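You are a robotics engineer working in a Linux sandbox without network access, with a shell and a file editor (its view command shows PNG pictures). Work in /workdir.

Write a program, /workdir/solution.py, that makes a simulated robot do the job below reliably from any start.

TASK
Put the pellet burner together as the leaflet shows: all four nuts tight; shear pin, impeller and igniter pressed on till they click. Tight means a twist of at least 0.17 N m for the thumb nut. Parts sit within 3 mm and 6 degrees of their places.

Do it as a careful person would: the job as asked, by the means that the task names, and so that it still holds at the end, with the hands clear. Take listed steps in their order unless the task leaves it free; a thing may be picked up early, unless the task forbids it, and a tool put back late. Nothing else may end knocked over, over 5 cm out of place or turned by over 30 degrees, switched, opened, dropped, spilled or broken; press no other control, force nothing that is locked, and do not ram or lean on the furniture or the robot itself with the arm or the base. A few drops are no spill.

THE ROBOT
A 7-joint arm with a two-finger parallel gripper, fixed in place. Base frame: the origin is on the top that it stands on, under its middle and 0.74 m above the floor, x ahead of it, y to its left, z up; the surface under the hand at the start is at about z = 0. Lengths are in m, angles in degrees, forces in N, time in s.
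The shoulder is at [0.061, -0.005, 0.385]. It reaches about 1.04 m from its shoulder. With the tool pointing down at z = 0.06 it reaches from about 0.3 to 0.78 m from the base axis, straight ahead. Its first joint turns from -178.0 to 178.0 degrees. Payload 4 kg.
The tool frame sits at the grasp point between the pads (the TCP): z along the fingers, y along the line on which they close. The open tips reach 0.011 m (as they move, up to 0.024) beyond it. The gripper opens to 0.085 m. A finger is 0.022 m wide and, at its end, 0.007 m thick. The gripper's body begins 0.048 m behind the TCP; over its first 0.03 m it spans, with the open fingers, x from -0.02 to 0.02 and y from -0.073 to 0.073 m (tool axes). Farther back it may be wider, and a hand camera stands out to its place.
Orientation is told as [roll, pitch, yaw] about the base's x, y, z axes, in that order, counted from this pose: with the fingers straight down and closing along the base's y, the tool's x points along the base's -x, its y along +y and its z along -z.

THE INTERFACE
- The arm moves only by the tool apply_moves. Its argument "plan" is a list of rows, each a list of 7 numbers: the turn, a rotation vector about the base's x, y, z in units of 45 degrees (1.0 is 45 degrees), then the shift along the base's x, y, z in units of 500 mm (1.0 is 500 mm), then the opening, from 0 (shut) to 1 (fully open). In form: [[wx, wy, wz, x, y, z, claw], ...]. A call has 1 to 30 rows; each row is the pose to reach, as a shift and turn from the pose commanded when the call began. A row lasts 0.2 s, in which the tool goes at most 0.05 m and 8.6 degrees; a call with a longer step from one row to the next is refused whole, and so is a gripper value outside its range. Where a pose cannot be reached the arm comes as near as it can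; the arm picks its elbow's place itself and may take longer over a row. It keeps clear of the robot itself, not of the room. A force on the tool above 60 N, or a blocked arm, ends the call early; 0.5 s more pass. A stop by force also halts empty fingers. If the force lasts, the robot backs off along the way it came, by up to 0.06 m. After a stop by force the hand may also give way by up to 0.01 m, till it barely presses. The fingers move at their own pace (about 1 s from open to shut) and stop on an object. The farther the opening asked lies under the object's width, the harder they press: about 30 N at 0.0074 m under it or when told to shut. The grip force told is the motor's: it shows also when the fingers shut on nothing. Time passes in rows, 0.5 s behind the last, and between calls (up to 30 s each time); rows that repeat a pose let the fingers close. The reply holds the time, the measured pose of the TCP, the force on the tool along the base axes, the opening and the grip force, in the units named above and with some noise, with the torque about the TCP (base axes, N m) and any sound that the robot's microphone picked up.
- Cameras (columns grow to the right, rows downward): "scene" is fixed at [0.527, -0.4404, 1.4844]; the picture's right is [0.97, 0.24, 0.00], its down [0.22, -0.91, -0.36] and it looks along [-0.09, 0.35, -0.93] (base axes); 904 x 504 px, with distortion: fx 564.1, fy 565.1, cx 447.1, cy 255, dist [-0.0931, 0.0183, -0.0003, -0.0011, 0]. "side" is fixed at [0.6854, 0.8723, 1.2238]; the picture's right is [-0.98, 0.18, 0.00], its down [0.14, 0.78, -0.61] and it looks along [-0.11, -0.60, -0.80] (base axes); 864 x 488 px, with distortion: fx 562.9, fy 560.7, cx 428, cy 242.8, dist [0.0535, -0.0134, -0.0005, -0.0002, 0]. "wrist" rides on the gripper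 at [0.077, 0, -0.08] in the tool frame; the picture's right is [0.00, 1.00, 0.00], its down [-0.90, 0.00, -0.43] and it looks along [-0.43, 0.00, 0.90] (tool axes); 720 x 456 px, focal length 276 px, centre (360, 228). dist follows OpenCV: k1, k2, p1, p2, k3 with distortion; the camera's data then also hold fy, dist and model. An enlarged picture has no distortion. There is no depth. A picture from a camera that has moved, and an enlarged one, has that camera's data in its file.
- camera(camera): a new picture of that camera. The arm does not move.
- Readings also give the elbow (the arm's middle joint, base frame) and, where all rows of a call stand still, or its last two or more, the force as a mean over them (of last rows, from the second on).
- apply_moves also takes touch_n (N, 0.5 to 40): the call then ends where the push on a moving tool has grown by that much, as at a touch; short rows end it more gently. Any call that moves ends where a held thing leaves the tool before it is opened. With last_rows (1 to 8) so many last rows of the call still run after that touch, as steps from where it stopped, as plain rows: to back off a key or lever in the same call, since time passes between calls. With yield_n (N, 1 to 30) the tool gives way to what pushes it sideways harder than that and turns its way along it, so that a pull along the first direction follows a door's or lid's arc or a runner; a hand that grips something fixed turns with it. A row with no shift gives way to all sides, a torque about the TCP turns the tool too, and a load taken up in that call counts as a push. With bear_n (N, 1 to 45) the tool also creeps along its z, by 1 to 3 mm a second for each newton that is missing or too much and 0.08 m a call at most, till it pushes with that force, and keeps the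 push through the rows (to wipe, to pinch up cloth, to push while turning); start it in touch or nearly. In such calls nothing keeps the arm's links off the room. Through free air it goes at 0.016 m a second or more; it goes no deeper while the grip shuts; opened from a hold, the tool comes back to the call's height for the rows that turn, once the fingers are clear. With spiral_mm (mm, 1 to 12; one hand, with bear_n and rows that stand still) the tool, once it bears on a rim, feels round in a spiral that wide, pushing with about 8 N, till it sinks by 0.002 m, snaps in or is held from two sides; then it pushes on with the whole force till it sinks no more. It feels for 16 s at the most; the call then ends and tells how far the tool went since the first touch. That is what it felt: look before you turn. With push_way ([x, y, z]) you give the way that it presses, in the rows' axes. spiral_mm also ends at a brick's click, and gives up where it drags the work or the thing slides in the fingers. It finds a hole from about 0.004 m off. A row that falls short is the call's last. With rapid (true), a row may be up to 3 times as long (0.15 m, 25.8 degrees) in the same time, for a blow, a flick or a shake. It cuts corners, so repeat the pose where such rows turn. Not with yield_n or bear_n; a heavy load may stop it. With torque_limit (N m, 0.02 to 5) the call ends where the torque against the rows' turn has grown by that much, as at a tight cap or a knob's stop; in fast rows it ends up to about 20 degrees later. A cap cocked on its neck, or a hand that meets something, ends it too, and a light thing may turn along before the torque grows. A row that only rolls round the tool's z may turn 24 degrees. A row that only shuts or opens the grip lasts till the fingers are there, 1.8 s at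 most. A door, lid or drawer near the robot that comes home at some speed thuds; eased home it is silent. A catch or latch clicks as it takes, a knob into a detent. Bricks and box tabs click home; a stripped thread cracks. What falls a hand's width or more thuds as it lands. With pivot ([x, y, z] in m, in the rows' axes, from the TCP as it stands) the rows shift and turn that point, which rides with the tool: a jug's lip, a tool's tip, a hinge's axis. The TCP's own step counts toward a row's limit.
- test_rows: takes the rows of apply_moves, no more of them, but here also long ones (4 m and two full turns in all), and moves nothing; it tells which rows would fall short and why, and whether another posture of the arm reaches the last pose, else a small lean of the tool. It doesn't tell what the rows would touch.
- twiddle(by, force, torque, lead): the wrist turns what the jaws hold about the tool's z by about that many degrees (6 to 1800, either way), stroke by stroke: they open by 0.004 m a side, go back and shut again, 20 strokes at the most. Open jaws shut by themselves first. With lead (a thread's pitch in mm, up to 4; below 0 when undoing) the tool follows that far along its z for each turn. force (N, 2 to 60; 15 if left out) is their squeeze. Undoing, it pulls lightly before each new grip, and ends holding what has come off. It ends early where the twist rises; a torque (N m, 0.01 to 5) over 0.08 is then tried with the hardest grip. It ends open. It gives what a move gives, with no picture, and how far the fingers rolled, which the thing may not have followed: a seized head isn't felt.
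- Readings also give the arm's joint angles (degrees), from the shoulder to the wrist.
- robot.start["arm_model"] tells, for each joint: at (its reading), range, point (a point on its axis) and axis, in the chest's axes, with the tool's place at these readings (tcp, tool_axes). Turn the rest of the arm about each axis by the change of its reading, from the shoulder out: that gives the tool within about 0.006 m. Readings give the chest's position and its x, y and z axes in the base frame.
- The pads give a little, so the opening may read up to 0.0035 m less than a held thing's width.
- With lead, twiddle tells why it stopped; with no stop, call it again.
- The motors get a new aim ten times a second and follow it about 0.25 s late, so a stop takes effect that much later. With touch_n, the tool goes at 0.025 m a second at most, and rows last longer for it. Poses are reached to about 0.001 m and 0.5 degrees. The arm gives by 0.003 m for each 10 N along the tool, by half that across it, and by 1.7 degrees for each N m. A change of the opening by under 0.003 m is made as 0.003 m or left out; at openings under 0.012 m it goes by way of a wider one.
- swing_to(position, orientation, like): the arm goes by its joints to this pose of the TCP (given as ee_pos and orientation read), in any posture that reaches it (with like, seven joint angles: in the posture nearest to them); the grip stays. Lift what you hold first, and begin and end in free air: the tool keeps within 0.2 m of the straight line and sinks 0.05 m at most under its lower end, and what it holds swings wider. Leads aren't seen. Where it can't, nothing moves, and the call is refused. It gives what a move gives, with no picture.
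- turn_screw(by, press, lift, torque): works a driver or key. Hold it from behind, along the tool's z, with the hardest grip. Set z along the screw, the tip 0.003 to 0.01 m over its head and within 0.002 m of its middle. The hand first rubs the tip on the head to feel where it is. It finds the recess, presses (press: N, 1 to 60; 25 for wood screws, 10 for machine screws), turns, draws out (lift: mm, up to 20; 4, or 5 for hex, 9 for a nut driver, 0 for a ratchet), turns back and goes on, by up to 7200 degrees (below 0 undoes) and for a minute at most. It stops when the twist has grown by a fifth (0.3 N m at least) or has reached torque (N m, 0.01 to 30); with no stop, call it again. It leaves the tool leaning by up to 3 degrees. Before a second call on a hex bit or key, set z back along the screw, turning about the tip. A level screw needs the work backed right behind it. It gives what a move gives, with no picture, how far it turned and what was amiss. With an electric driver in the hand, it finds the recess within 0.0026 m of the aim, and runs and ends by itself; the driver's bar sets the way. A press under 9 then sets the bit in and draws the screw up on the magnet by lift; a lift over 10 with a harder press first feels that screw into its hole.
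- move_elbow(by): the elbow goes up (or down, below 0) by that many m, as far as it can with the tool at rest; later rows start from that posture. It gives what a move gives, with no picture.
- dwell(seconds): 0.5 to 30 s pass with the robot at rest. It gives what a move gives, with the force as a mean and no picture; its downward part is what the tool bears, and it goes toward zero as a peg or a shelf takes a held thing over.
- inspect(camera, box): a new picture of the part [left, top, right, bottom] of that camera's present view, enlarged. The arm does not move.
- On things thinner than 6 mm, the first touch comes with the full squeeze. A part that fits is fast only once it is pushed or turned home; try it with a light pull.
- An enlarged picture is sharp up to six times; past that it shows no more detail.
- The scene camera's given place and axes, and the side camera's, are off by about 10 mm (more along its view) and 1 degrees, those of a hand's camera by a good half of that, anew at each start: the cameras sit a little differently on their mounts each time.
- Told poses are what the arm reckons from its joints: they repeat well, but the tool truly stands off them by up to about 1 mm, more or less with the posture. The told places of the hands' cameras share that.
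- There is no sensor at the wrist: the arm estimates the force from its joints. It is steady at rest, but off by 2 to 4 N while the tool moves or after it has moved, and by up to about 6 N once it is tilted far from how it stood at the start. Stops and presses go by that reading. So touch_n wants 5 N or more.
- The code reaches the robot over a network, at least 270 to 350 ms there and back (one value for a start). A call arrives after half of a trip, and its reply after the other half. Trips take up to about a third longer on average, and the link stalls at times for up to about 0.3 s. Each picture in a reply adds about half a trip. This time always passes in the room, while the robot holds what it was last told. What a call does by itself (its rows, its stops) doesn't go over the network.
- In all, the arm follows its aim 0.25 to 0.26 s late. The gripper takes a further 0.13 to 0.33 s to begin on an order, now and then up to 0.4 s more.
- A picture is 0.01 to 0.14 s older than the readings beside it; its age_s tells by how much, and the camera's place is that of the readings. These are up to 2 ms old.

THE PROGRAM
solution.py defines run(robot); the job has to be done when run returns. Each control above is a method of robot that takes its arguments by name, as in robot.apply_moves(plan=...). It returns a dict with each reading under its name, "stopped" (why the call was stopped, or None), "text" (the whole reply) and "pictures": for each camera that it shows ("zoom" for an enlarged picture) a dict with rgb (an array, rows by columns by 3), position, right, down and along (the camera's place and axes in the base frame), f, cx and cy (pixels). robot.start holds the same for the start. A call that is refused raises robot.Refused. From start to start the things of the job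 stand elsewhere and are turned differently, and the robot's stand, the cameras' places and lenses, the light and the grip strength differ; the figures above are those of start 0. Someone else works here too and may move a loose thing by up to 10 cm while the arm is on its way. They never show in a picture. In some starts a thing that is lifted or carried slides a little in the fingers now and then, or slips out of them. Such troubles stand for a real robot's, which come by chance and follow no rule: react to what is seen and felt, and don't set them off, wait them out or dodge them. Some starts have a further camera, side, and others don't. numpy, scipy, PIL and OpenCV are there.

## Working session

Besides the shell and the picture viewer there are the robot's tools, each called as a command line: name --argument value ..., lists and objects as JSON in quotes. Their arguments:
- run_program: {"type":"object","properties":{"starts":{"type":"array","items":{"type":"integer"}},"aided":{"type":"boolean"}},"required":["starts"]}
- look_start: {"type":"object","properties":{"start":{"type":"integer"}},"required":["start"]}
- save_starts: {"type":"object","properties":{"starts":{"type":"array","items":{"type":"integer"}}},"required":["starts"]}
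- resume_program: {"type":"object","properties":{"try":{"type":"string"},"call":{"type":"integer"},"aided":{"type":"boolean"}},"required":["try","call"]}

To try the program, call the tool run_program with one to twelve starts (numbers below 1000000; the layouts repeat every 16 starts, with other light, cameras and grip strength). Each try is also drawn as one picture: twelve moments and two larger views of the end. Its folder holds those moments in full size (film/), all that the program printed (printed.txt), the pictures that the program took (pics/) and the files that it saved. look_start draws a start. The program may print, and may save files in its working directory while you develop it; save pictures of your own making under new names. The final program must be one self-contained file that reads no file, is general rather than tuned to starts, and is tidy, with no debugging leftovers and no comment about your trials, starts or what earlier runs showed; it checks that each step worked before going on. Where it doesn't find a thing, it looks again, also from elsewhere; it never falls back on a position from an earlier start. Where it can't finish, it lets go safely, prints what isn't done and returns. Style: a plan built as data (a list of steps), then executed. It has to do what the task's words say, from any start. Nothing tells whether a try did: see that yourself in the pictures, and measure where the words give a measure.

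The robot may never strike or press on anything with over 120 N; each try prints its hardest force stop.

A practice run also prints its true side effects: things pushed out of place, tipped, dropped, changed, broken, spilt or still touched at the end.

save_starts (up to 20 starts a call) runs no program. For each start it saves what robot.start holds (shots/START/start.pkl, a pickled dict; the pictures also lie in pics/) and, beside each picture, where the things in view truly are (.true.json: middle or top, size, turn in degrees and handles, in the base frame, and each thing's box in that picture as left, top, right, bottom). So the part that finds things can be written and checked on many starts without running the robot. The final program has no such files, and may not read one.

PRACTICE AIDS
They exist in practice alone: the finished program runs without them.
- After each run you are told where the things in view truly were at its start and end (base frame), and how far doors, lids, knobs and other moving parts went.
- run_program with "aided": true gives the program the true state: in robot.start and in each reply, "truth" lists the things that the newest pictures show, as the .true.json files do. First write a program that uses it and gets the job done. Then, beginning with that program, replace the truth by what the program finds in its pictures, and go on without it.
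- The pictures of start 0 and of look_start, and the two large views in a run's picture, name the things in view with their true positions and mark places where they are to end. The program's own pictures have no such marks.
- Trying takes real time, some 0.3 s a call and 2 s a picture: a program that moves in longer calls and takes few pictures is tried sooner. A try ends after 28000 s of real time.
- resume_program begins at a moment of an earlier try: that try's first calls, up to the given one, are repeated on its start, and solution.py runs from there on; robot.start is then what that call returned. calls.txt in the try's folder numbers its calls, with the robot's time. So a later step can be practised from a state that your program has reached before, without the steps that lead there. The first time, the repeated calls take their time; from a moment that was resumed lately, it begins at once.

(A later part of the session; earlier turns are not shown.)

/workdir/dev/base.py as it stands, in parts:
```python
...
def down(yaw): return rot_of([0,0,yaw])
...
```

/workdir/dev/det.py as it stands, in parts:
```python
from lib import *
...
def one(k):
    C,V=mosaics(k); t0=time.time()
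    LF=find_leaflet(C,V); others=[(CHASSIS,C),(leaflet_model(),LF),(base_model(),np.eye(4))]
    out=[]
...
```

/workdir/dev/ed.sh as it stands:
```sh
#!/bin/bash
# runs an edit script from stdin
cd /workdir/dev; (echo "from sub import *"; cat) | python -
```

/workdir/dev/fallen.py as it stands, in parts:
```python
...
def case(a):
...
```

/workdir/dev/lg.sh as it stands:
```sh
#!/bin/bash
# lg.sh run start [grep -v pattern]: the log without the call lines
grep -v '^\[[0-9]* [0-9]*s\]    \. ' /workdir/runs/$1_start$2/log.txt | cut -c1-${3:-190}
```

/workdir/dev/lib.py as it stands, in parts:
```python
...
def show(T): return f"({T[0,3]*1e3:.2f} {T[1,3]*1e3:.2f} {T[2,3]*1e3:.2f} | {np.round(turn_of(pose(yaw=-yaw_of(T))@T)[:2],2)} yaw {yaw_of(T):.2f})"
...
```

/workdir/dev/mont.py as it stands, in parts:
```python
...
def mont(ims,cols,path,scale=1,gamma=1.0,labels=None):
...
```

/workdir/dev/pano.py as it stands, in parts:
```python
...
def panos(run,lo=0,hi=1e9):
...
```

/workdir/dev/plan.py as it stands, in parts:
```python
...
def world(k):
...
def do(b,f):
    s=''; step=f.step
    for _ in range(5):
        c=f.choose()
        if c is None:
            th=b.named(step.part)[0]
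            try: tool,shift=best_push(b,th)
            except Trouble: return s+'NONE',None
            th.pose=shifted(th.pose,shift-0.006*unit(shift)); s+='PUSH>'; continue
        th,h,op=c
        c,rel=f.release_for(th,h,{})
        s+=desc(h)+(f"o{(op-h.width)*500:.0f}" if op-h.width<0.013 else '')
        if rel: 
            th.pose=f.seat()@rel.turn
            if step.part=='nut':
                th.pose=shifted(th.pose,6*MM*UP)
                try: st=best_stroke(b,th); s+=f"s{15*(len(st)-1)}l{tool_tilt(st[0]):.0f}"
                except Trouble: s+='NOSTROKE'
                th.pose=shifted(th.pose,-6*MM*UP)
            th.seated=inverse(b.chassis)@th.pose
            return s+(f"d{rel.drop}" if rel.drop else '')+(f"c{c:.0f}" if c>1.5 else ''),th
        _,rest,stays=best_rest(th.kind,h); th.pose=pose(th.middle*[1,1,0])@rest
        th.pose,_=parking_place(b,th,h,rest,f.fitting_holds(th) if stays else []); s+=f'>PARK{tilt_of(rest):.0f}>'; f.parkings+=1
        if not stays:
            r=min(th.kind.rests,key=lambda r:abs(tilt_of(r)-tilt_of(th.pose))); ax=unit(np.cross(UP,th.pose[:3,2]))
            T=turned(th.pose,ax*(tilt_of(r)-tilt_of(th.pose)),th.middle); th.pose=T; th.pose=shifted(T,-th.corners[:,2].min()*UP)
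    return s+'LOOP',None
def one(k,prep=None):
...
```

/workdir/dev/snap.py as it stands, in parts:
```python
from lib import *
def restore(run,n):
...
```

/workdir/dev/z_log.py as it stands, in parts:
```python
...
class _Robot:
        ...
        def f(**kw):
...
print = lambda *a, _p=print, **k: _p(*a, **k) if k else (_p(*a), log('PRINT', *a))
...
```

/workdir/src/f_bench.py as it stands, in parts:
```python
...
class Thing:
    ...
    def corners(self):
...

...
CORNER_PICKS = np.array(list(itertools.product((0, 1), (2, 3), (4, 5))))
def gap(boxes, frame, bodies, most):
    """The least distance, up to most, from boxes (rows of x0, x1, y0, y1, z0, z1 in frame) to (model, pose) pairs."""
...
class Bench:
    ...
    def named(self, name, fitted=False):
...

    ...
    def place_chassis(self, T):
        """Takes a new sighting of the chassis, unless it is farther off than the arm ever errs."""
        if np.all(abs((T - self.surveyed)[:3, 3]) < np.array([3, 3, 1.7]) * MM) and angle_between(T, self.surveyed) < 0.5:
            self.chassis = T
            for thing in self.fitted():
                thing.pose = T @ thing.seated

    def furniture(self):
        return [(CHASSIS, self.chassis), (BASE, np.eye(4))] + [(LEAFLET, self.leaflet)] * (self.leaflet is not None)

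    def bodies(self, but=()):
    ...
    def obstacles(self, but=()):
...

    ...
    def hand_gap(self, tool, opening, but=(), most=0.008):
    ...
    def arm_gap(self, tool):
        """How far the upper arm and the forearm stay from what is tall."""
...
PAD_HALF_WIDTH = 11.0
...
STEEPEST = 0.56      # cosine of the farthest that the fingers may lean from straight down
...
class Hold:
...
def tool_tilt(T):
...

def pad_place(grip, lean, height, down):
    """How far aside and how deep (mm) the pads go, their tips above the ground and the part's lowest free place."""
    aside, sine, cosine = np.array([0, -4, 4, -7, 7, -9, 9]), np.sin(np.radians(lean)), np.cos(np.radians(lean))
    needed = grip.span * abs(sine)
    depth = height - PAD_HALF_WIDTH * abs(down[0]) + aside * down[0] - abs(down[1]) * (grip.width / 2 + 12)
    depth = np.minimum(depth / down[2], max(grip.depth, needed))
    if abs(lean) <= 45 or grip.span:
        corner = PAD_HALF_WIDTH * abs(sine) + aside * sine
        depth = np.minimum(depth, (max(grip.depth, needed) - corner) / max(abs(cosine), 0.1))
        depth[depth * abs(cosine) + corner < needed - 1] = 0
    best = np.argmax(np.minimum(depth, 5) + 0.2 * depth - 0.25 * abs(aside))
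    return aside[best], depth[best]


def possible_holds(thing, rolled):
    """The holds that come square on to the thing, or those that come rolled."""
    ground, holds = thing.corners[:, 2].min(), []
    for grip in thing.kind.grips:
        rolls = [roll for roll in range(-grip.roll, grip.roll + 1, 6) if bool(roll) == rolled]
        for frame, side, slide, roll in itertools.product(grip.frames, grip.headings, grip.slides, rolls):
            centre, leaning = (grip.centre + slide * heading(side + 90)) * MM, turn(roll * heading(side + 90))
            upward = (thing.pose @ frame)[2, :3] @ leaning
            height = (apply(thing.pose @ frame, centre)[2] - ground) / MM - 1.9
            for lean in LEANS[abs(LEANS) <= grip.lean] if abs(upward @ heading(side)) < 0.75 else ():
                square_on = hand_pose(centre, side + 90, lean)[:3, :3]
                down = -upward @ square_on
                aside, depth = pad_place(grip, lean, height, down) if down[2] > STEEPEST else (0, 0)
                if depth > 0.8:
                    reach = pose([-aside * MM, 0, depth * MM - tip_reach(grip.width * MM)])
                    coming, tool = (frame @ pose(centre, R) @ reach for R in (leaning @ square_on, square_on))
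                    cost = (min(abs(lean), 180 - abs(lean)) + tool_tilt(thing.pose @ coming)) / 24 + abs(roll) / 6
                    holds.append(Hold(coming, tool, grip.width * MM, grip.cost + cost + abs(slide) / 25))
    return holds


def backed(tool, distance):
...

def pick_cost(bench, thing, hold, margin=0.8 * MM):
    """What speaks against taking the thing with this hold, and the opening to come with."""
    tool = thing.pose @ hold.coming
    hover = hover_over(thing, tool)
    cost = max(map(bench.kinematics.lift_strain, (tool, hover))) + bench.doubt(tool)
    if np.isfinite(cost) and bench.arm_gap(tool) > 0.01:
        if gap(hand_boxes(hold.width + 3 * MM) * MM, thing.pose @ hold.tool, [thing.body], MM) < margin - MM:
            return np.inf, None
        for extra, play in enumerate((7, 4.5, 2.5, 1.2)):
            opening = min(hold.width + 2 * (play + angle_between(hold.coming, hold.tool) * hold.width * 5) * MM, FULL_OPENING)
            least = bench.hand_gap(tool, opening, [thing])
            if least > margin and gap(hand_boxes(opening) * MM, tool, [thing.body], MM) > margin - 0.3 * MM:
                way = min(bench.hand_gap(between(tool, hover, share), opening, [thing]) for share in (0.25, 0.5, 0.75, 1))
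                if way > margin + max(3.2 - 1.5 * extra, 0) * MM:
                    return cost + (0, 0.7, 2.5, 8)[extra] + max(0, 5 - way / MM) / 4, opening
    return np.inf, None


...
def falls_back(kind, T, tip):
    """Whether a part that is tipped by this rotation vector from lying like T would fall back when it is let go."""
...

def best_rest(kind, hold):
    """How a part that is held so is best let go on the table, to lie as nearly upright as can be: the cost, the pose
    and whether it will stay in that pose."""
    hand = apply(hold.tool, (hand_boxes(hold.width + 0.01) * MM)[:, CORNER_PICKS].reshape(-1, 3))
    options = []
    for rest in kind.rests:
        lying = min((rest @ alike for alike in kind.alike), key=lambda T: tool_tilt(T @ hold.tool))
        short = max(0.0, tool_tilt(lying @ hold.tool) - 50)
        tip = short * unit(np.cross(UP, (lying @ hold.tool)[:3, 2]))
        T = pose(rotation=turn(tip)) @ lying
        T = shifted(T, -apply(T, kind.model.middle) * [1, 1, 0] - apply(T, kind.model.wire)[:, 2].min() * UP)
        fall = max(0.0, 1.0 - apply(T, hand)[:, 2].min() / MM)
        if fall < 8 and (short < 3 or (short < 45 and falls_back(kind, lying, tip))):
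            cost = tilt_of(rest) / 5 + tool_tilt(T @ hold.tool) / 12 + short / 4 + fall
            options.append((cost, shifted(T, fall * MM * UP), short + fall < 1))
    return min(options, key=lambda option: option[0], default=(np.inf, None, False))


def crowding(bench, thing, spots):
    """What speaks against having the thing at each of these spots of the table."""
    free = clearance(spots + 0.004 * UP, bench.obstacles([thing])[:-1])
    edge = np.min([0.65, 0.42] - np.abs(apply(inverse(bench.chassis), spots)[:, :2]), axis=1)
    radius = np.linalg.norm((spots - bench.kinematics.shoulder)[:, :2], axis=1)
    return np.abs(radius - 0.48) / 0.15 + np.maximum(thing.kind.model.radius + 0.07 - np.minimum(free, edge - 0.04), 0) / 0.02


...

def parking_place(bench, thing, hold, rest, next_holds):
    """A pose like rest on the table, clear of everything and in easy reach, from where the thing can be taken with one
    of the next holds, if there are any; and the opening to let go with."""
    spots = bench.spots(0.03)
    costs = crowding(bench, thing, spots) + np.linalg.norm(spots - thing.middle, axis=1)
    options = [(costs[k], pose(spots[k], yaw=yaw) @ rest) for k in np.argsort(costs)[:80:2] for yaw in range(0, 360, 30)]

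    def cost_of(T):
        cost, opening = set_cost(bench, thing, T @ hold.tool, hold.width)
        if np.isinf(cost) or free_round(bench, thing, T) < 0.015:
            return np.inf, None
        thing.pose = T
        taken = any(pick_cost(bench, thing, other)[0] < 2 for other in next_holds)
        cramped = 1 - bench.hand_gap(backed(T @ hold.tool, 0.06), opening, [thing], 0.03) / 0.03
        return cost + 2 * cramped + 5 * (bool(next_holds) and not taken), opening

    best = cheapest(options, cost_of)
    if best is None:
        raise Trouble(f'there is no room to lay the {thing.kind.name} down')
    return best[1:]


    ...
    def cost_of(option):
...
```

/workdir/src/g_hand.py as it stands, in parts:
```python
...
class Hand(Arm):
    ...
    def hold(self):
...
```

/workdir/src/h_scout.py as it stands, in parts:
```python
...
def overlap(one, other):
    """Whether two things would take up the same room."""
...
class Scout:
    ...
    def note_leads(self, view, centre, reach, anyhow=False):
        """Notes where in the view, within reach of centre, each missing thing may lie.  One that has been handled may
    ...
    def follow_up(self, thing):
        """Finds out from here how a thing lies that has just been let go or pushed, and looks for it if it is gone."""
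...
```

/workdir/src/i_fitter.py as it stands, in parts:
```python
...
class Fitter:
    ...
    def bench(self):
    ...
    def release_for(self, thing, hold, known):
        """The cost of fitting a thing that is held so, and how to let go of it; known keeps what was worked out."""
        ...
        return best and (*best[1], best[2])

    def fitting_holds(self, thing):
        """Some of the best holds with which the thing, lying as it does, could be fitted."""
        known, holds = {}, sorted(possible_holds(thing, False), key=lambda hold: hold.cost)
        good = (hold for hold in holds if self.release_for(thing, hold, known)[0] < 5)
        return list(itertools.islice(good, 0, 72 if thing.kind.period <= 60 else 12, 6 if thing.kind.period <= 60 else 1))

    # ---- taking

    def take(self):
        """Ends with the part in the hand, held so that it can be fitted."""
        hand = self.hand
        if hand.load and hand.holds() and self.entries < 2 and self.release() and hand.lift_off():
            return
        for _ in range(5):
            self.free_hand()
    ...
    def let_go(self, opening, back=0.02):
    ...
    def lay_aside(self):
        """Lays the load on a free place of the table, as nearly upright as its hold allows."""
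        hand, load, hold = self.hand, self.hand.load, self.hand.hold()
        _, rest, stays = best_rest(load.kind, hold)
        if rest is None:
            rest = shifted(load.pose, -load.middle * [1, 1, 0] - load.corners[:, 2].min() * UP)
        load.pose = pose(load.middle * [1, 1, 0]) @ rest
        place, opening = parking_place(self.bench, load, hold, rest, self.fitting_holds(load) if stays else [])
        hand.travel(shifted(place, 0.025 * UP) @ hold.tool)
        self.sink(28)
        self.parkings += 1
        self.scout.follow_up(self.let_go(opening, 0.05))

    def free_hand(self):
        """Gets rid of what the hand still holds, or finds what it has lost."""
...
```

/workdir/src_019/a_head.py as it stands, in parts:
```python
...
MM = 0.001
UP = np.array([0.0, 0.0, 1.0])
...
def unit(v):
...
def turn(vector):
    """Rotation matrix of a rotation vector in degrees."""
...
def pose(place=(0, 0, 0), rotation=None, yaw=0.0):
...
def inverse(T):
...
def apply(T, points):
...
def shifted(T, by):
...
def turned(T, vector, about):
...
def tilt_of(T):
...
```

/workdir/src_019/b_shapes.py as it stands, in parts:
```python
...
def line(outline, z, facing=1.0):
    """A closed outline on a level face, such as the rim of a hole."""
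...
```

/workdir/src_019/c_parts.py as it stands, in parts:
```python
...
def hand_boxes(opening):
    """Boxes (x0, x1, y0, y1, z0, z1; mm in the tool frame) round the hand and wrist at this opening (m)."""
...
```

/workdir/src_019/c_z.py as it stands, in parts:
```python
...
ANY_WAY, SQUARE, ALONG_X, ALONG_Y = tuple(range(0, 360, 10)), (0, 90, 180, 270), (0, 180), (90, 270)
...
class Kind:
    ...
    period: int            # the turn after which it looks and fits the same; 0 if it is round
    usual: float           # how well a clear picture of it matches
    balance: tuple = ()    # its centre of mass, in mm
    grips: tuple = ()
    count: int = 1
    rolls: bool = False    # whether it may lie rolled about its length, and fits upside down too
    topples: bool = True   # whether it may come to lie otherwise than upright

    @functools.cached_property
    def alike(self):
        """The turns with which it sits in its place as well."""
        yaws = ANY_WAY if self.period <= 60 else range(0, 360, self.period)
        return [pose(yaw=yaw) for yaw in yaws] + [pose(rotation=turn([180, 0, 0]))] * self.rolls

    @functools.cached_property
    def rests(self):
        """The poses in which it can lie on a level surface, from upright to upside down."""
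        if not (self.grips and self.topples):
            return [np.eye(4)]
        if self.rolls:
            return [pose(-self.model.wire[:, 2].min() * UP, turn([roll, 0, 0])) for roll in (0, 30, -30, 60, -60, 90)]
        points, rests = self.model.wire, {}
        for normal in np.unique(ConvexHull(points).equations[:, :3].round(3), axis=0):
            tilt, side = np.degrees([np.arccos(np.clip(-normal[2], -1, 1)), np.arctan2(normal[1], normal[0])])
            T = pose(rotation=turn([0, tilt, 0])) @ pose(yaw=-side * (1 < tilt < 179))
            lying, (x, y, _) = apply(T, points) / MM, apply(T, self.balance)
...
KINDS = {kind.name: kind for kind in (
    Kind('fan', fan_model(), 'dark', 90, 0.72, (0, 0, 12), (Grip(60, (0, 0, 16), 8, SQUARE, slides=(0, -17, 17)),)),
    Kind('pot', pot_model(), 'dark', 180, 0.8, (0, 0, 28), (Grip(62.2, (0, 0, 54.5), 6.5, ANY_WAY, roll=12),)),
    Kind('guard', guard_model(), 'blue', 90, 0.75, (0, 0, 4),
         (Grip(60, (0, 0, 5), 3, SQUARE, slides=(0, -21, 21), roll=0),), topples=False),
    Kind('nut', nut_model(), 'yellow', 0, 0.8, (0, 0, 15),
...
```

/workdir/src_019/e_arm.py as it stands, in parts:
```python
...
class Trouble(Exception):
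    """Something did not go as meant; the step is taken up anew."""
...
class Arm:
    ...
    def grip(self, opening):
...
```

```bash
cd /workdir/dev && cat > dbg1.py <<'E'
from plan import *
b,h=world(4); th=b.named('impeller')[0]; K=th.kind
b.things=[th]
for ri in (1,2,4):
  for yaw in (0,90,180,270):
    th.pose=pose([0.45,-0.35,0],yaw=yaw)@K.rests[ri]
    H=[x for x in possible_holds(th,False) if tool_tilt(x.tool)<125]
    print(ri,yaw,[(round(tool_tilt(x.tool)),round(x.width*1e3),round(tool_tilt(th.pose@x.tool)),round(best_rest(K,x)[0]),round(float(min(99,pick_cost(b,th,x)[0])))) for x in H if x.width>0.03][:14])
E
python dbg1.py
```

```text
1 0 [(90, 53, 53, 14, 99), (100, 53, 43, 32, 99), (110, 53, 33, 31, 0), (120, 53, 23, 30, 0), (120, 53, 23, 30, 2), (110, 53, 33, 31, 2), (100, 53, 43, 32, 99), (90, 53, 53, 33, 99)]
1 90 [(90, 53, 53, 14, 99), (100, 53, 43, 32, 99), (110, 53, 33, 31, 99), (120, 53, 23, 30, 99), (120, 53, 23, 30, 99), (110, 53, 33, 31, 99), (100, 53, 43, 32, 99), (90, 53, 53, 33, 99)]
1 180 [(90, 53, 53, 14, 99), (100, 53, 43, 32, 1), (110, 53, 33, 31, 0), (120, 53, 23, 30, 0), (120, 53, 23, 30, 0), (110, 53, 33, 31, 1), (100, 53, 43, 32, 2), (90, 53, 53, 33, 3)]
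1 270 [(90, 53, 53, 14, 99), (100, 53, 43, 32, 99), (110, 53, 33, 31, 2), (120, 53, 23, 30, 0), (120, 53, 23, 30, 1), (110, 53, 33, 31, 3), (100, 53, 43, 32, 99), (90, 53, 53, 33, 99)]
2 0 [(120, 53, 31, 30, 4), (110, 53, 40, 31, 99), (100, 53, 50, 32, 99), (100, 53, 55, 32, 99), (110, 53, 46, 31, 99), (120, 53, 37, 30, 0), (100, 53, 50, 32, 99), (110, 53, 40, 31, 99), (120, 53, 31, 30, 2), (120, 53, 37, 30, 99), (110, 53, 46, 31, 99), (100, 53, 55, 32, 99)]
2 90 [(120, 53, 31, 30, 0), (110, 53, 40, 31, 0), (100, 53, 50, 32, 1), (100, 53, 55, 32, 99), (110, 53, 46, 31, 99), (120, 53, 37, 30, 99), (100, 53, 50, 32, 99), (110, 53, 40, 31, 0), (120, 53, 31, 30, 0), (120, 53, 37, 30, 99), (110, 53, 46, 31, 99), (100, 53, 55, 32, 99)]
2 180 [(120, 53, 31, 30, 99), (110, 53, 40, 31, 99), (100, 53, 50, 32, 99), (100, 53, 55, 32, 99), (110, 53, 46, 31, 0), (120, 53, 37, 30, 0), (100, 53, 50, 32, 99), (110, 53, 40, 31, 99), (120, 53, 31, 30, 99), (120, 53, 37, 30, 0), (110, 53, 46, 31, 0), (100, 53, 55, 32, 0)]
2 270 [(120, 53, 31, 30, 3), (110, 53, 40, 31, 3), (100, 53, 50, 32, 3), (100, 53, 55, 32, 99), (110, 53, 46, 31, 99), (120, 53, 37, 30, 99), (100, 53, 50, 32, 99), (110, 53, 40, 31, 0), (120, 53, 31, 30, 0), (120, 53, 37, 30, 99), (110, 53, 46, 31, 99), (100, 53, 55, 32, 99)]
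4 0 []
4 90 []
4 180 []
4 270 []
```

```bash
cd /workdir && dev/ed.sh <<'E'
cut('src/f_bench.py', "def best_rest(kind, hold)", "def crowding(", '''def best_rest(kind, hold):
    """How a part that is held so is best let go on the table, to lie as nearly upright as can be: the cost, the pose in
    which it is let go, and the pose in which it comes to lie."""
    hand = apply(hold.tool, (hand_boxes(hold.width + 0.01) * MM)[:, CORNER_PICKS].reshape(-1, 3))
    options = []
    for rest in kind.rests:
        lying = min((rest @ alike for alike in kind.alike), key=lambda T: tool_tilt(T @ hold.tool))
        lying = shifted(lying, -apply(lying, kind.model.middle) * [1, 1, 0])
        for short in {max(0.0, tool_tilt(lying @ hold.tool) - lean) for lean in (50, 42, 35, 28)}:
            tip = short * unit(np.cross(UP, (lying @ hold.tool)[:3, 2]))
            if short < 3 or (short < 65 and falls_back(kind, lying, tip)):
                T = turned(lying, tip, apply(lying, kind.model.middle))
                T = shifted(T, -apply(T, kind.model.wire)[:, 2].min() * UP)
                fall = max(0.0, 1.0 - apply(T, hand)[:, 2].min() / MM)
                cost = tilt_of(rest) / 5 + tool_tilt(T @ hold.tool) / 12 + short / 4 + fall
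                options += [(cost, shifted(T, fall * MM * UP), lying)] * (fall < 15)
    return min(options, key=lambda option: option[0], default=(np.inf, None, None))


''')
cut('src/f_bench.py', "def parking_place(", "    def cost_of(T):\n        cost, opening = set_cost", '''def parking_place(bench, thing, hold, rest, lying, next_holds):
    """A pose like rest on the table, clear of everything and in easy reach, from where the thing can be taken with one
    of the next holds once it has come to lie; and the opening to let go with."""
    spots = bench.spots(0.03)
    costs = crowding(bench, thing, spots) + np.linalg.norm(spots - thing.middle, axis=1)
    options = [(costs[k], pose(spots[k], yaw=yaw) @ rest) for k in np.argsort(costs)[:80:2] for yaw in range(0, 360, 30)]

''')
sub('src/f_bench.py', """        thing.pose = T
        taken = any(pick_cost(bench, thing, other)[0] < 2 for other in next_holds)
        cramped = 1 - bench.hand_gap(backed(T @ hold.tool, 0.06), opening, [thing], 0.03) / 0.03
        return cost + 2 * cramped + 5 * (bool(next_holds) and not taken), opening
""", """        thing.pose = T @ inverse(rest) @ lying
        again = min((pick_cost(bench, thing, other)[0] for other in next_holds), default=0)
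        cramped = 1 - bench.hand_gap(backed(T @ hold.tool, 0.06), opening, [thing], 0.03) / 0.03
        return cost + 2 * cramped + np.clip(again - 1.5, 0, 8), opening
""")
cut('src/i_fitter.py', "    def fitting_holds(self", "    # ---- taking", '''    def next_holds(self, thing):
        """Some of the best holds with which the thing, lying as it does, could be fitted, or else laid down better."""
        known, holds = {}, sorted(possible_holds(thing, False), key=lambda hold: hold.cost)
        fitting = (hold for hold in holds if self.release_for(thing, hold, known)[0] < 7)
        righting = (hold for hold in holds if best_rest(thing.kind, hold)[0] < tilt_of(thing.pose) / 5 - 2)
        spacing = 6 if thing.kind.period <= 60 and thing.stands else 1
        return list(itertools.islice(fitting, 0, 12 * spacing, spacing)) or list(itertools.islice(righting, 12))

''')
sub('src/i_fitter.py', """        _, rest, stays = best_rest(load.kind, hold)
        if rest is None:
            rest = shifted(load.pose, -load.middle * [1, 1, 0] - load.corners[:, 2].min() * UP)
        load.pose = pose(load.middle * [1, 1, 0]) @ rest
        place, opening = parking_place(self.bench, load, hold, rest, self.fitting_holds(load) if stays else [])
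""", """        _, rest, lying = best_rest(load.kind, hold)
        if rest is None:
            rest = lying = shifted(load.pose, -load.middle * [1, 1, 0] - load.corners[:, 2].min() * UP)
        load.pose = pose(load.middle * [1, 1, 0]) @ lying
        place, opening = parking_place(self.bench, load, hold, rest, lying, self.next_holds(load))
""")
sub('src/i_fitter.py', """        self.scout.follow_up(self.let_go(opening, 0.05))

    def free_hand""", """        self.let_go(opening, 0.05).pose = place @ inverse(rest) @ lying
        self.scout.follow_up(load)

    def free_hand""")
cut('dev/plan.py', "        _,rest,stays=best_rest", "    return s+'LOOP'", '''        _,rest,lying=best_rest(th.kind,h); th.pose=pose(th.middle*[1,1,0])@lying
        place,_=parking_place(b,th,h,rest,lying,f.next_holds(th)); th.pose=place@inverse(rest)@lying; s+=f'>PARK{tilt_of(rest):.0f}/{tilt_of(lying):.0f}>'; f.parkings+=1
''')
E
cd dev; timeout 570 python fallen.py 3 2 pin impeller 2>&1 | cut -c1-150
```

```text
pin       rest 0  90 k  7 seed 511 free 18  10s t50d10c5
pin       rest 0  90 k 12 seed 950 free 20  13s t50d10c6
multiprocessing.pool.RemoteTraceback: 
"""
Traceback (most recent call last):
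  File "/workdir/dev/fallen.py", line 16, in case
    try: s=do(b,f)[0]
           ~~^^^^^
  File "/workdir/dev/plan.py", line 29, in do
    c=f.choose()
  File "/workdir/src/i_fitter.py", line 153, in choose
    best = cheapest([(cost + 7 + 5 * self.parkings, option) for cost, option in options], to_table, best)
  File "/workdir/src/f_bench.py", line 232, in cheapest
    more, detail = further_cost(option)
                   ~~~~~~~~~~~~^^^^^^^^
  File "/workdir/src/i_fitter.py", line 144, in to_table
    later = best_rest(option[0].kind, option[1])[0]
            ~~~~~~~~~^^^^^^^^^^^^^^^^^^^^^^^^^^^
  File "/workdir/src/f_bench.py", line 263, in best_rest
    options += [(cost, shifted(T, fall * MM * UP), lying)] * (fall < 15)
               ~~~~~~~~~~~~~~~~~~~~~~~~~~~~~~~~~~~~~~~~~~~~^~~~~~~~~~~~~
TypeError: can't multiply sequence by non-int of type 'numpy.bool'
"""

The above exception was the direct cause of the following exception:

Traceback (most recent call last):
  File "/workdir/dev/fallen.py", line 24, in <module>
    for r in Pool(procs).imap(case,jobs): print(r,flush=True)
             ~~~~~~~~~~~~~~~~^^^^^^^^^^^
TypeError: can't multiply sequence by non-int of type 'numpy.bool'
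```

```bash
cd /workdir && dev/ed.sh <<'E'
sub('src/f_bench.py', """                cost = tilt_of(rest) / 5 + tool_tilt(T @ hold.tool) / 12 + short / 4 + fall
                options += [(cost, shifted(T, fall * MM * UP), lying)] * (fall < 15)
""", """                if fall < 15:
                    cost = tilt_of(rest) / 5 + tool_tilt(T @ hold.tool) / 12 + short / 4 + fall
                    options.append((cost, shifted(T, fall * MM * UP), lying))
""")
E
cd dev; timeout 570 python fallen.py 3 2 pin impeller 2>&1 | cut -c1-150
```

```text
pin       rest 0  90 k  7 seed 511 free 18  10s t50d10c5
pin       rest 0  90 k 12 seed 950 free 20  14s t50d10c6
pin       rest 0  90 k  0 seed 144 free 13  49s PUSH>t100>PARK90/90>t50d10c5
pin       rest 1 180 k 13 seed 948 free 11  32s t180r6>PARK180/180>t160>PARK110/90>t50d10c3
pin       rest 1 180 k  3 seed 311 free 16  31s t160>PARK110/90>t50d10c3
pin       rest 1 180 k 13 seed 423 free 20  26s t160>PARK110/90>t50d10c3
impeller  rest 1 142 k  4 seed 827 free 20  29s t160o5>PARK142/142>t140>PARK142/142>t140>PARK142/142>t140>PARK142/142>t140>PARK142/142>LOOP
impeller  rest 1 142 k  4 seed 409 free 17   7s t110o5>PARK60/0>t2
impeller  rest 1 142 k 10 seed 549 free 20   7s NONE
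impeller  rest 2 147 k  1 seed 27 free 20   8s t110>PARK60/0>t2
impeller  rest 2 147 k 13 seed 753 free 19  13s t140>PARK142/142>t110>PARK60/0>t0
impeller  rest 2 147 k 13 seed 538 free 20   3s t100>PARK58/0>t0
impeller  rest 3 147 k 13 seed 329 free 20  13s t140>PARK142/142>t110>PARK60/0>t0
impeller  rest 3 147 k  7 seed 788 free 20  17s t140>PARK142/142>t110>PARK60/0>t2
impeller  rest 3 147 k  1 seed 303 free 20  37s t160>PARK142/142>t140>PARK142/142>t140>PARK142/142>t140>PARK142/142>t140>PARK142/142>LOOP
impeller  rest 4 180 k  1 seed 453 free 20  11s t160>PARK142/142>t90o5>PARK48/0>t2
impeller  rest 4 180 k 15 seed 134 free 20  14s t150>PARK142/142>t100>PARK50/0>t0
impeller  rest 4 180 k  6 seed 403 free 20  22s t170>PARK142/142>t150>PARK142/142>t150>PARK142/142>t150>PARK142/142>t150>PARK142/142>LOOP
```

```bash
cd /workdir && dev/ed.sh <<'E'
cut('src/c_z.py', "    @functools.cached_property\n    def alike", "    @functools.cached_property\n    def rests", '''    @functools.cached_property
    def symmetries(self):
        return [pose(yaw=yaw) for yaw in range(0, 360, self.period or 10)] + [pose(rotation=turn([180, 0, 0]))] * self.rolls

    @functools.cached_property
    def alike(self):
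        """The turns with which it sits in its place as well."""
        return [pose(yaw=yaw) for yaw in ANY_WAY] if self.period <= 60 else self.symmetries

''')
sub('src/f_bench.py', "lying = min((rest @ alike for alike in kind.alike),", "lying = min((rest @ symmetry for symmetry in kind.symmetries),")
E
cd dev; cat > one.py <<'E'
from fallen import *
from multiprocessing import Pool
for r in Pool(2).imap(case,eval(sys.argv[1])): print(r,flush=True)
E
python one.py "[('impeller',1,4,827),('impeller',3,1,303),('impeller',4,6,403),('impeller',1,10,549)]"; python - <<'E'
from plan import *
b,h=world(10); th=b.named('impeller')[0]; print(th.middle, np.linalg.norm((th.middle-b.kinematics.shoulder)[:2]))
for k in range(16):
    b,h=world(k); print(k,' '.join(f"{t.kind.name[:3]}{np.linalg.norm((t.middle-b.kinematics.shoulder)[:2]):.2f}" for t in b.things if t.kind.grips and not 0.27<np.linalg.norm((t.middle-b.kinematics.shoulder)[:2])<0.68))
E
```

```text
impeller  rest 1 142 k  4 seed 827 free 20  24s t160o5>PARK142/142>t150>PARK142/142>t150>PARK142/142>t150>PARK142/142>t150>PARK142/142>LOOP
impeller  rest 3 147 k  1 seed 303 free 20  31s t160>PARK142/142>t150>PARK142/142>t150>PARK142/142>t150>PARK142/142>t150>PARK142/142>LOOP
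impeller  rest 4 180 k  6 seed 403 free 20  19s t170>PARK142/142>t150>PARK142/142>t150>PARK142/142>t150>PARK142/142>t150>PARK142/142>LOOP
impeller  rest 1 142 k 10 seed 549 free 20   7s NONE
[0.961 0.211 0.011] 0.9253994867083081
0 spr0.21 gua0.69 bea0.69 cov0.81 fun0.18 nut0.20 ign0.27 imp0.72
1 pot0.25
2 spr0.69 bea0.24 nut0.73
3 spr0.71 fan0.17 nut0.23
4 spr0.69 fan0.17 nut0.16
5 fan0.26 nut0.25
6 gua0.87 bea0.69 cov0.85 nut0.17 nut0.25 ign0.24 pin0.23
7 nut0.15
8 fan0.19 mot0.26 nut0.25
9 nut0.17 nut0.12
10 pot0.25 spr0.24 fan0.87 gua0.95 mot0.75 bea0.72 cov0.73 imp0.93
11 pot0.70 spr0.88 nut0.82 ign0.71 imp0.23 pin0.75
12 fan0.20 mot0.77 nut0.19 nut0.19 imp0.71
13 spr0.79 gua0.27 nut0.78 nut0.69 pin0.70
14 spr0.78 bea0.25 nut0.27 nut0.74 nut0.72 imp0.23
15 mot0.24 fun0.68 nut0.75 nut0.76 imp0.15
```

```bash
cd /workdir/dev && cat > dbg1.py <<'E'
from fallen import *
import plan
old=parking_place
def pp(b,th,h,rest,lying,nh):
    r=old(b,th,h,rest,lying,nh); th.pose=r[0]@inverse(rest)@lying
    print(show(th.pose),[(round(tool_tilt(x.tool)),round(x.width*1e3),round(tool_tilt(th.pose@x.tool)),round(best_rest(th.kind,x)[0]),round(float(min(99,pick_cost(b,th,x)[0])))) for x in nh])
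    print([(round(tool_tilt(x.tool)),round(tool_tilt(th.pose@x.tool)),round(best_rest(th.kind,x)[0]),round(x.cost)) for x in possible_holds(th,False) if x.width>.03 and tool_tilt(x.tool)<125])
    raise SystemExit
plan.parking_place=pp
print(case(('impeller',4,6,403)))
E
python dbg1.py
```

```text
(41.51 475.83 21.31 | [148.11  -9.04] yaw -70.81) [(110, 16, 32, 19, 99), (110, 16, 32, 21, 99), (110, 16, 32, 19, 99), (110, 16, 32, 22, 99), (110, 16, 33, 19, 99), (110, 16, 33, 22, 99), (110, 16, 34, 19, 99), (110, 16, 34, 21, 99), (100, 16, 42, 17, 99), (100, 16, 42, 18, 99), (100, 16, 42, 17, 99), (100, 16, 42, 18, 99)]
[(90, 53, 14, 10), (100, 43, 17, 9), (110, 33, 19, 8), (120, 23, 30, 7), (120, 23, 30, 7), (110, 33, 25, 8), (100, 43, 18, 9), (90, 53, 15, 10)]
```

```bash
cd /workdir && dev/ed.sh <<'E'
sub('src/f_bench.py', """        if gap(hand_boxes(hold.width + 3 * MM) * MM, thing.pose @ hold.tool, [thing.body], MM) < margin - MM:
            return np.inf, None
""", "")
sub('src/f_bench.py', "    if np.isfinite(cost) and bench.arm_gap(tool) > 0.01:\n        for extra", "    if np.isfinite(cost) and bench.arm_gap(tool) > 0.01 and pads_only(thing, hold, margin):\n        for extra")
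sub('src/f_bench.py', "def pick_cost(", '''def pads_only(thing, hold, margin=0.8 * MM):
    """Whether the hand touches the thing with nothing but its pads."""
    return gap(hand_boxes(hold.width + 3 * MM) * MM, thing.pose @ hold.tool, [thing.body], MM) >= margin - MM


def pick_cost(''')
sub('src/i_fitter.py', """        known, holds = {}, sorted(possible_holds(thing, False), key=lambda hold: hold.cost)
        fitting""", """        known, holds = {}, sorted(possible_holds(thing, False), key=lambda hold: hold.cost)
        holds = [hold for hold in holds if pads_only(thing, hold)]
        fitting""")
E
cd dev; python one.py "[('impeller',1,4,827),('impeller',3,1,303),('impeller',4,6,403)]"; (nice timeout 1500 python fallen.py 2 2 bearing igniter nut funnel spreader cover motor pot fan > /tmp/fallen.txt 2>&1 &); sleep 500; cut -c1-140 /tmp/fallen.txt
```

```text
impeller  rest 1 142 k  4 seed 827 free 20   8s t160o5>PARK142/142>t100>PARK50/0>t2
impeller  rest 3 147 k  1 seed 303 free 20  11s t160>PARK142/142>t100>PARK50/0>t2
impeller  rest 4 180 k  6 seed 403 free 20   8s t170>PARK142/142>t110>PARK60/0>t0
bearing   rest 1  90 k  7 seed 511 free 20   3s t50>PARK0/0>t16
bearing   rest 1  90 k 12 seed 950 free  1   5s NONE
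bearing   rest 2  90 k  0 seed 144 free 20   7s t50>PARK0/0>t0
bearing   rest 2  90 k 13 seed 948 free 20   6s t50r6>PARK0/0>t5
bearing   rest 3 180 k  3 seed 311 free 20  11s t140>PARK90/90>t50>PARK0/0>t8
bearing   rest 3 180 k 13 seed 423 free 20  11s t140>PARK90/90>t50>PARK0/0>t5
igniter   rest 0  85 k  4 seed 827 free 12   3s t45o3
igniter   rest 0  85 k  4 seed 409 free  4   7s NONE
igniter   rest 1 180 k 10 seed 549 free  2  20s t150r6>PARK108/85>t90>PARK85/85>t45
igniter   rest 1 180 k  1 seed 27 free 14  14s t150r6>PARK108/85>t45
nut       rest 1  65 k 13 seed 753 free 10  14s t55s150l0
nut       rest 1  65 k 13 seed 538 free 16  75s t80r6o5>PARK65/65>t55s150l0
nut       rest 2  90 k 13 seed 329 free  8  29s t90r12o6>PARK65/65>t55s150l0
nut       rest 2  90 k  7 seed 788 free 20  18s t60r18>PARK10/0>t2s150l0
nut       rest 3 180 k  1 seed 303 free 20  17s t140>PARK105/90>t50s150l0
nut       rest 3 180 k  1 seed 453 free 20  17s t140>PARK105/90>t50s150l0
funnel    rest 1  64 k 15 seed 134 free 20   1s t50
funnel    rest 1  64 k  6 seed 403 free 20   2s t55
funnel    rest 2 180 k 14 seed 203 free 20   5s t130>PARK80/64>t50
funnel 8 missing
spreader  rest 1  60 k  0 seed 750 free 20   7s t5
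spreader  rest 1  60 k  0 seed 280 free 20   7s t50
spreader  rest 2  97 k  7 seed 485 free 20   3s t55
spreader  rest 2  97 k  1 seed 980 free 20  24s t80>PARK30/0>t0
spreader  rest 3 180 k 11 seed 961 free 20  10s t140>PARK97/97>t55
spreader  rest 3 180 k  1 seed 724 free 20  19s t140>PARK97/97>t55o4
cover     rest 1  90 k  4 seed 541 free 20   1s t45
cover     rest 1  90 k 14 seed 276 free 20   2s t45
cover     rest 2  90 k 11 seed 160 free 20   6s t55o2>PARK5/0>t0
cover     rest 2  90 k  5 seed 969 free 20   0s t40
cover     rest 3  90 k  6 seed 516 free 20  14s t140r12>PARK90/90>t100>PARK50/0>t2
cover     rest 3  90 k  4 seed 115 free 20  16s t35r18>PARK0/0>t12
cover     rest 4  90 k  6 seed 623 free 20   6s PUSH>NONE
cover     rest 4  90 k  7 seed 776 free 20   4s PUSH>PUSH>PUSH>PUSH>PUSH>LOOP
cover     rest 5 175 k  5 seed 613 free 11   5s t160>PARK127/90>t40
cover     rest 5 175 k 12 seed 917 free 20  11s t140>PARK90/90>t40o5
motor     rest 1  91 k  6 seed 39 free 20   5s t90>PARK91/91>t80>PARK30/0>t12
motor     rest 1  91 k 11 seed 528 free 20   5s PUSH>PUSH>t90>PARK91/91>t40
motor     rest 2  90 k 13 seed 459 free 20  11s t35>PARK0/0>t8
motor     rest 2  90 k  5 seed 62 free 10   0s t45
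motor     rest 3 114 k  7 seed 641 free 20   7s PUSH>PUSH>PUSH>PUSH>PUSH>LOOP
motor     rest 3 114 k 12 seed 852 free 20   4s PUSH>PUSH>PUSH>PUSH>PUSH>LOOP
motor     rest 4 111 k  3 seed 592 free 20   8s PUSH>PUSH>PUSH>PUSH>PUSH>LOOP
motor     rest 4 111 k 12 seed 260 free 20   5s PUSH>PUSH>PUSH>PUSH>PUSH>LOOP
motor     rest 5 114 k  5 seed 839 free 20   9s PUSH>PUSH>PUSH>PUSH>NONE
motor     rest 5 114 k  9 seed 509 free 20   4s t100>PARK50/0>t16
motor     rest 6 114 k 10 seed 510 free 20   6s PUSH>PUSH>PUSH>PUSH>PUSH>LOOP
motor     rest 6 114 k 15 seed 753 free 19   7s PUSH>PUSH>PUSH>PUSH>NONE
motor     rest 7 134 k  0 seed 147 free 16   6s t90>PARK40/0>t0
motor 8 missing
motor     rest 8 137 k  1 seed 683 free 20   9s PUSH>PUSH>PUSH>PUSH>PUSH>LOOP
motor     rest 8 137 k 12 seed 787 free 20   2s t100>PARK50/0>t0
motor     rest 9 144 k 13 seed 191 free  2   7s PUSH>PUSH>NONE
motor 8 missing
motor     rest 10 146 k  5 seed 191 free 20   9s PUSH>PUSH>PUSH>PUSH>PUSH>LOOP
motor     rest 10 146 k  7 seed 81 free  5   9s PUSH>PUSH>PUSH>PUSH>PUSH>LOOP
motor     rest 11 145 k  3 seed 855 free 18   9s PUSH>PUSH>PUSH>PUSH>PUSH>LOOP
motor     rest 11 145 k 10 seed 861 free 20   8s PUSH>PUSH>PUSH>PUSH>PUSH>LOOP
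pot       rest 1  44 k 13 seed 876 free  7   5s t25
pot       rest 1  44 k  4 seed 471 free  7   3s t8
pot       rest 2  44 k  9 seed 274 free 20   4s t30
pot       rest 2  44 k 14 seed 7 free 11   5s t40
pot       rest 3  50 k 13 seed 645 free 13   5s t25
pot       rest 3  50 k  4 seed 719 free 20   4s t25
pot       rest 4  50 k  6 seed 835 free 20   3s t30
pot       rest 4  50 k 15 seed 281 free 13   4s t45
pot       rest 5  44 k  7 seed 215 free 20   3s t5
pot       rest 5  44 k 11 seed 639 free  8   3s t5
pot       rest 6  56 k 13 seed 805 free 14   4s t40
pot       rest 6  56 k 15 seed 963 free 12   4s t40c2
pot       rest 7  56 k 14 seed 150 free 20   3s t45
pot       rest 7  56 k  0 seed 482 free  6   3s t30
pot       rest 8  90 k  5 seed 894 free 20  28s PUSH>PUSH>PUSH>PUSH>PUSH>LOOP
pot       rest 8  90 k 12 seed 422 free 20  19s PUSH>t60>PARK10/0>t12
pot       rest 9  90 k  9 seed 589 free 20   8s PUSH>t45r12
pot       rest 9  90 k 14 seed 24 free  3   9s t50o5>PARK0/0>t0
pot       rest 10  90 k  7 seed 673 free 20   2s t45r12
pot       rest 10  90 k  7 seed 919 free 20   0s t35
pot       rest 11 180 k 15 seed 826 free 10   7s t140>PARK90/56>t40
pot       rest 11 180 k  7 seed 885 free 20   6s t140>PARK94/90>t40
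fan       rest 1  90 k  1 seed 660 free 20   6s t60r12>PARK10/0>t2
fan       rest 1  90 k  4 seed 245 free  7   1s t35c6
fan       rest 2 180 k 10 seed 768 free 20   3s t140r6>PARK98/90>t50r6
fan       rest 2 180 k 14 seed 211 free  1   9s t150>PARK100/90>t50
```

```bash
cd /workdir/dev && cat > dbg1.py <<'E'
from fallen import *
import plan
def bp(b,th):
    im=np.full((500,500,3),255,np.uint8); c=th.middle
    for model,T in b.obstacles()[:-1]:
        for p in apply(T,model.wire):
            u=((p-c)[:2]*[1,-1]*1500+250).astype(int)
            if (u>0).all() and (u<500).all(): im[u[1],u[0]]=(255,0,0) if model is th.kind.model else 0
    cv2.line(im,(250,250),tuple(((b.kinematics.shoulder-c)[:2]*[1,-1]*1500+250).astype(int)),(0,200,0))
    IM.append(im); print(np.linalg.norm((c-b.kinematics.shoulder)[:2])); raise Trouble('x')
IM=[]; plan.best_push=bp
for a in [('igniter',0,4,409),('bearing',1,12,950),('cover',4,7,776),('pot',8,5,894)]: print(case(a))
mont(IM,2,'/tmp/m.png',1,1)
E
python dbg1.py
```

```text
0.48475724014907473
igniter   rest 0  85 k  4 seed 409 free  4   3s NONE
0.43998263145746846
bearing   rest 1  90 k 12 seed 950 free  1   1s NONE
0.48151669570367117
cover     rest 4  90 k  7 seed 776 free 20   0s NONE
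0.6762509130454639
pot       rest 8  90 k  5 seed 894 free 20   5s NONE
```

View /tmp/m.png

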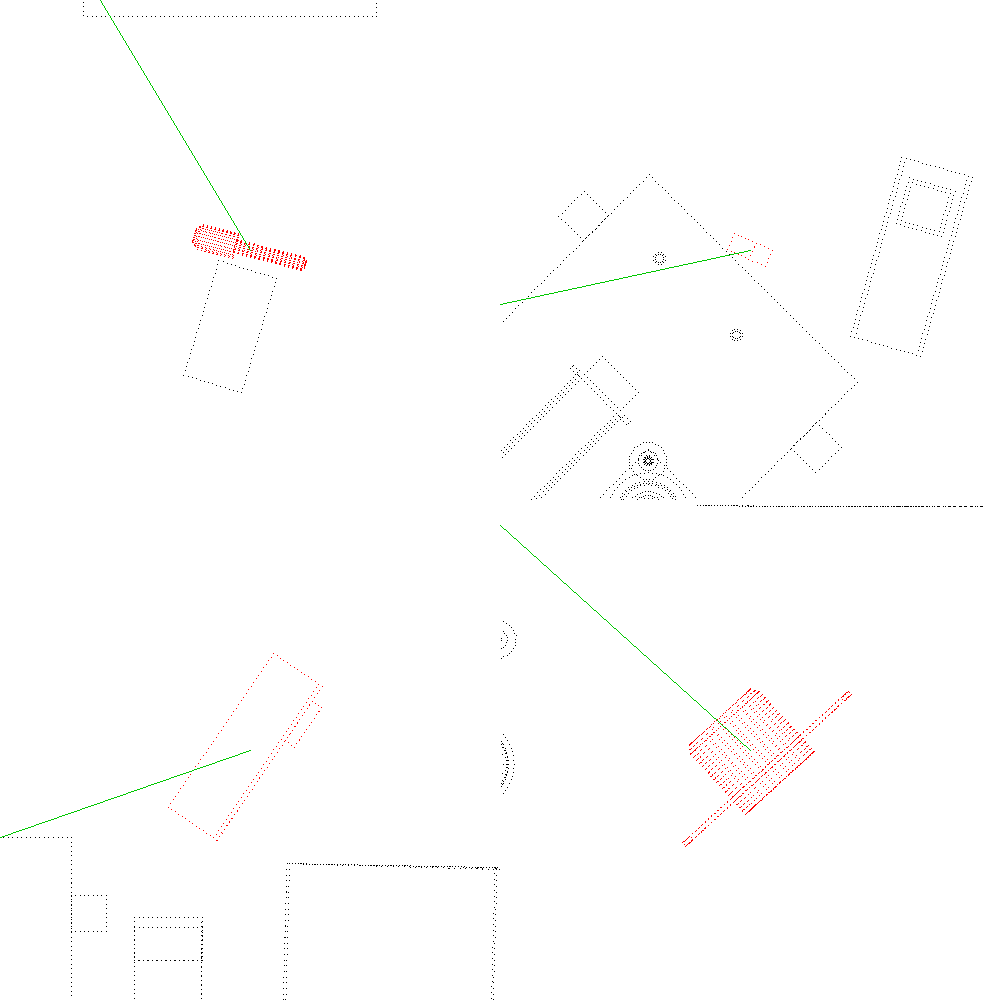

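```bash
cd /workdir && dev/ed.sh <<'E'
cut('src/f_bench.py', "def pad_place(", "def possible_holds(", '''def pad_places(grip, lean, height, down):
    """How far aside and how deep (mm) the pads may go, their tips above the ground.  Their corners stay within the
    grip's depth; a hand that leans far may also go past it."""
    aside, sine, cosine = np.array([0, -4, 4, -7, 7, -9, 9]), np.sin(np.radians(lean)), np.cos(np.radians(lean))
    needed, corner = grip.span * abs(sine), PAD_HALF_WIDTH * abs(sine) + aside * sine
    free = height - PAD_HALF_WIDTH * abs(down[0]) + aside * down[0] - abs(down[1]) * (grip.width / 2 + 12)
    free = np.minimum(free / down[2], max(grip.depth, needed))
    within = np.minimum(free, (max(grip.depth, needed) - corner) / max(abs(cosine), 0.1))
    within[within * abs(cosine) + corner < needed - 1] = 0
    for depth in (within,) if abs(lean) <= 45 or grip.span else (within, free) if abs(lean) <= 90 else (free,):
        best = np.argmax(np.minimum(depth, 5) + 0.2 * depth - 0.25 * abs(aside))
        if depth[best] > 0.8:
            yield aside[best], depth[best]


''')
sub('src/f_bench.py', """                aside, depth = pad_place(grip, lean, height, down) if down[2] > STEEPEST else (0, 0)
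                if depth > 0.8:
""", """                for aside, depth in pad_places(grip, lean, height, down) if down[2] > STEEPEST else ():
""")
sub('src/f_bench.py', "grip.cost + cost + abs(slide) / 25))", "grip.cost + cost + abs(slide) / 25 + abs(aside) / 40))")
E
cd dev; python one.py "[('cover',4,7,776),('pot',8,5,894),('cover',4,6,623),('pin',0,7,511),('nut',1,13,753),('igniter',0,4,827),('spreader',2,7,485),('funnel',1,6,403)]"
```

```text
cover     rest 4  90 k  7 seed 776 free 20   2s t80>PARK30/0>t12
pot       rest 8  90 k  5 seed 894 free 20  13s t90>PARK56/56>t25
cover     rest 4  90 k  6 seed 623 free 20   5s PUSH>NONE
pin       rest 0  90 k  7 seed 511 free 18  11s t50d10c5
nut       rest 1  65 k 13 seed 753 free 10  17s t55s150l0
igniter   rest 0  85 k  4 seed 827 free 12   3s t50r6o3
spreader  rest 2  97 k  7 seed 485 free 20   4s t55
funnel    rest 1  64 k  6 seed 403 free 20   2s t55
```

```bash
cd /workdir && dev/lg.sh 019 18 150 | grep -n "guard" | sed -n 1,30p | tail -18; cd dev; cat > leads.py <<'E'
from pano import *
from snap import restore
run,snap,lo,hi,name=sys.argv[1],int(sys.argv[2]),int(sys.argv[3]),int(sys.argv[4]),sys.argv[5]
h,s=restore(run,snap); ch,V=panos(run,lo,hi); b=s.bench
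b.things=[t for t in b.things if t.kind.name!=name or t.seated is not None]
if len(sys.argv)>6: s.handled.add(name)
s.missing=lambda:[KINDS[name]]
for n,v in V:
    t0=time.process_time(); s.leads=[]; s.note_leads(v,v.eye,0.55)
    L=[l for l in sorted(s.leads,key=lambda l:-l.score) if not any(overlap(l,o) for o in b.things)]
    print(n,f'{time.process_time()-t0:.1f}s',[(round(l.score,2),(l.middle*1e3).round().astype(int).tolist(),round(tilt_of(l.pose))) for l in L[:4]])
E
ls ../runs/019_start18 | tr '\n' ' '
```

```text
131:[632 999s] FIT guard snap 632
141:[731 1132s] PRINT guard: not found: guard
142:[731 1132s] FIT guard snap 731
150:[829 1260s] PRINT guard: not found: guard
151:[829 1260s] FIT guard snap 829
161:[928 1392s] PRINT guard: not found: guard
162:[928 1392s] FIT guard snap 928
170:[1026 1522s] PRINT guard: not found: guard
171:[1026 1522s] FIT guard snap 1026
179:[1124 1650s] PRINT guard: not found: guard
180:[1124 1650s] FIT guard snap 1124
188:[1222 1779s] PRINT guard: not found: guard
189:[1222 1779s] FIT guard snap 1222
199:[1321 1910s] PRINT guard: not found: guard
200:[1321 1910s] FIT guard snap 1321
208:[1419 2037s] PRINT guard: not found: guard
209:[1419 2037s] FIT guard snap 1419
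219:[1518 2171s] PRINT guard: not found: guard
calls.txt film film.png log.txt pics printed.txt snap_1026.pkl snap_112.pkl snap_1124.pkl snap_116.pkl snap_119.pkl snap_1222.pkl snap_1321.pkl snap_1419.pkl snap_1518.pkl snap_250.pkl snap_272.pkl snap_308.pkl snap_435.pkl snap_49.pkl snap_534.pkl snap_632.pkl snap_731.pkl snap_829.pkl snap_928.pkl solution.py 
```

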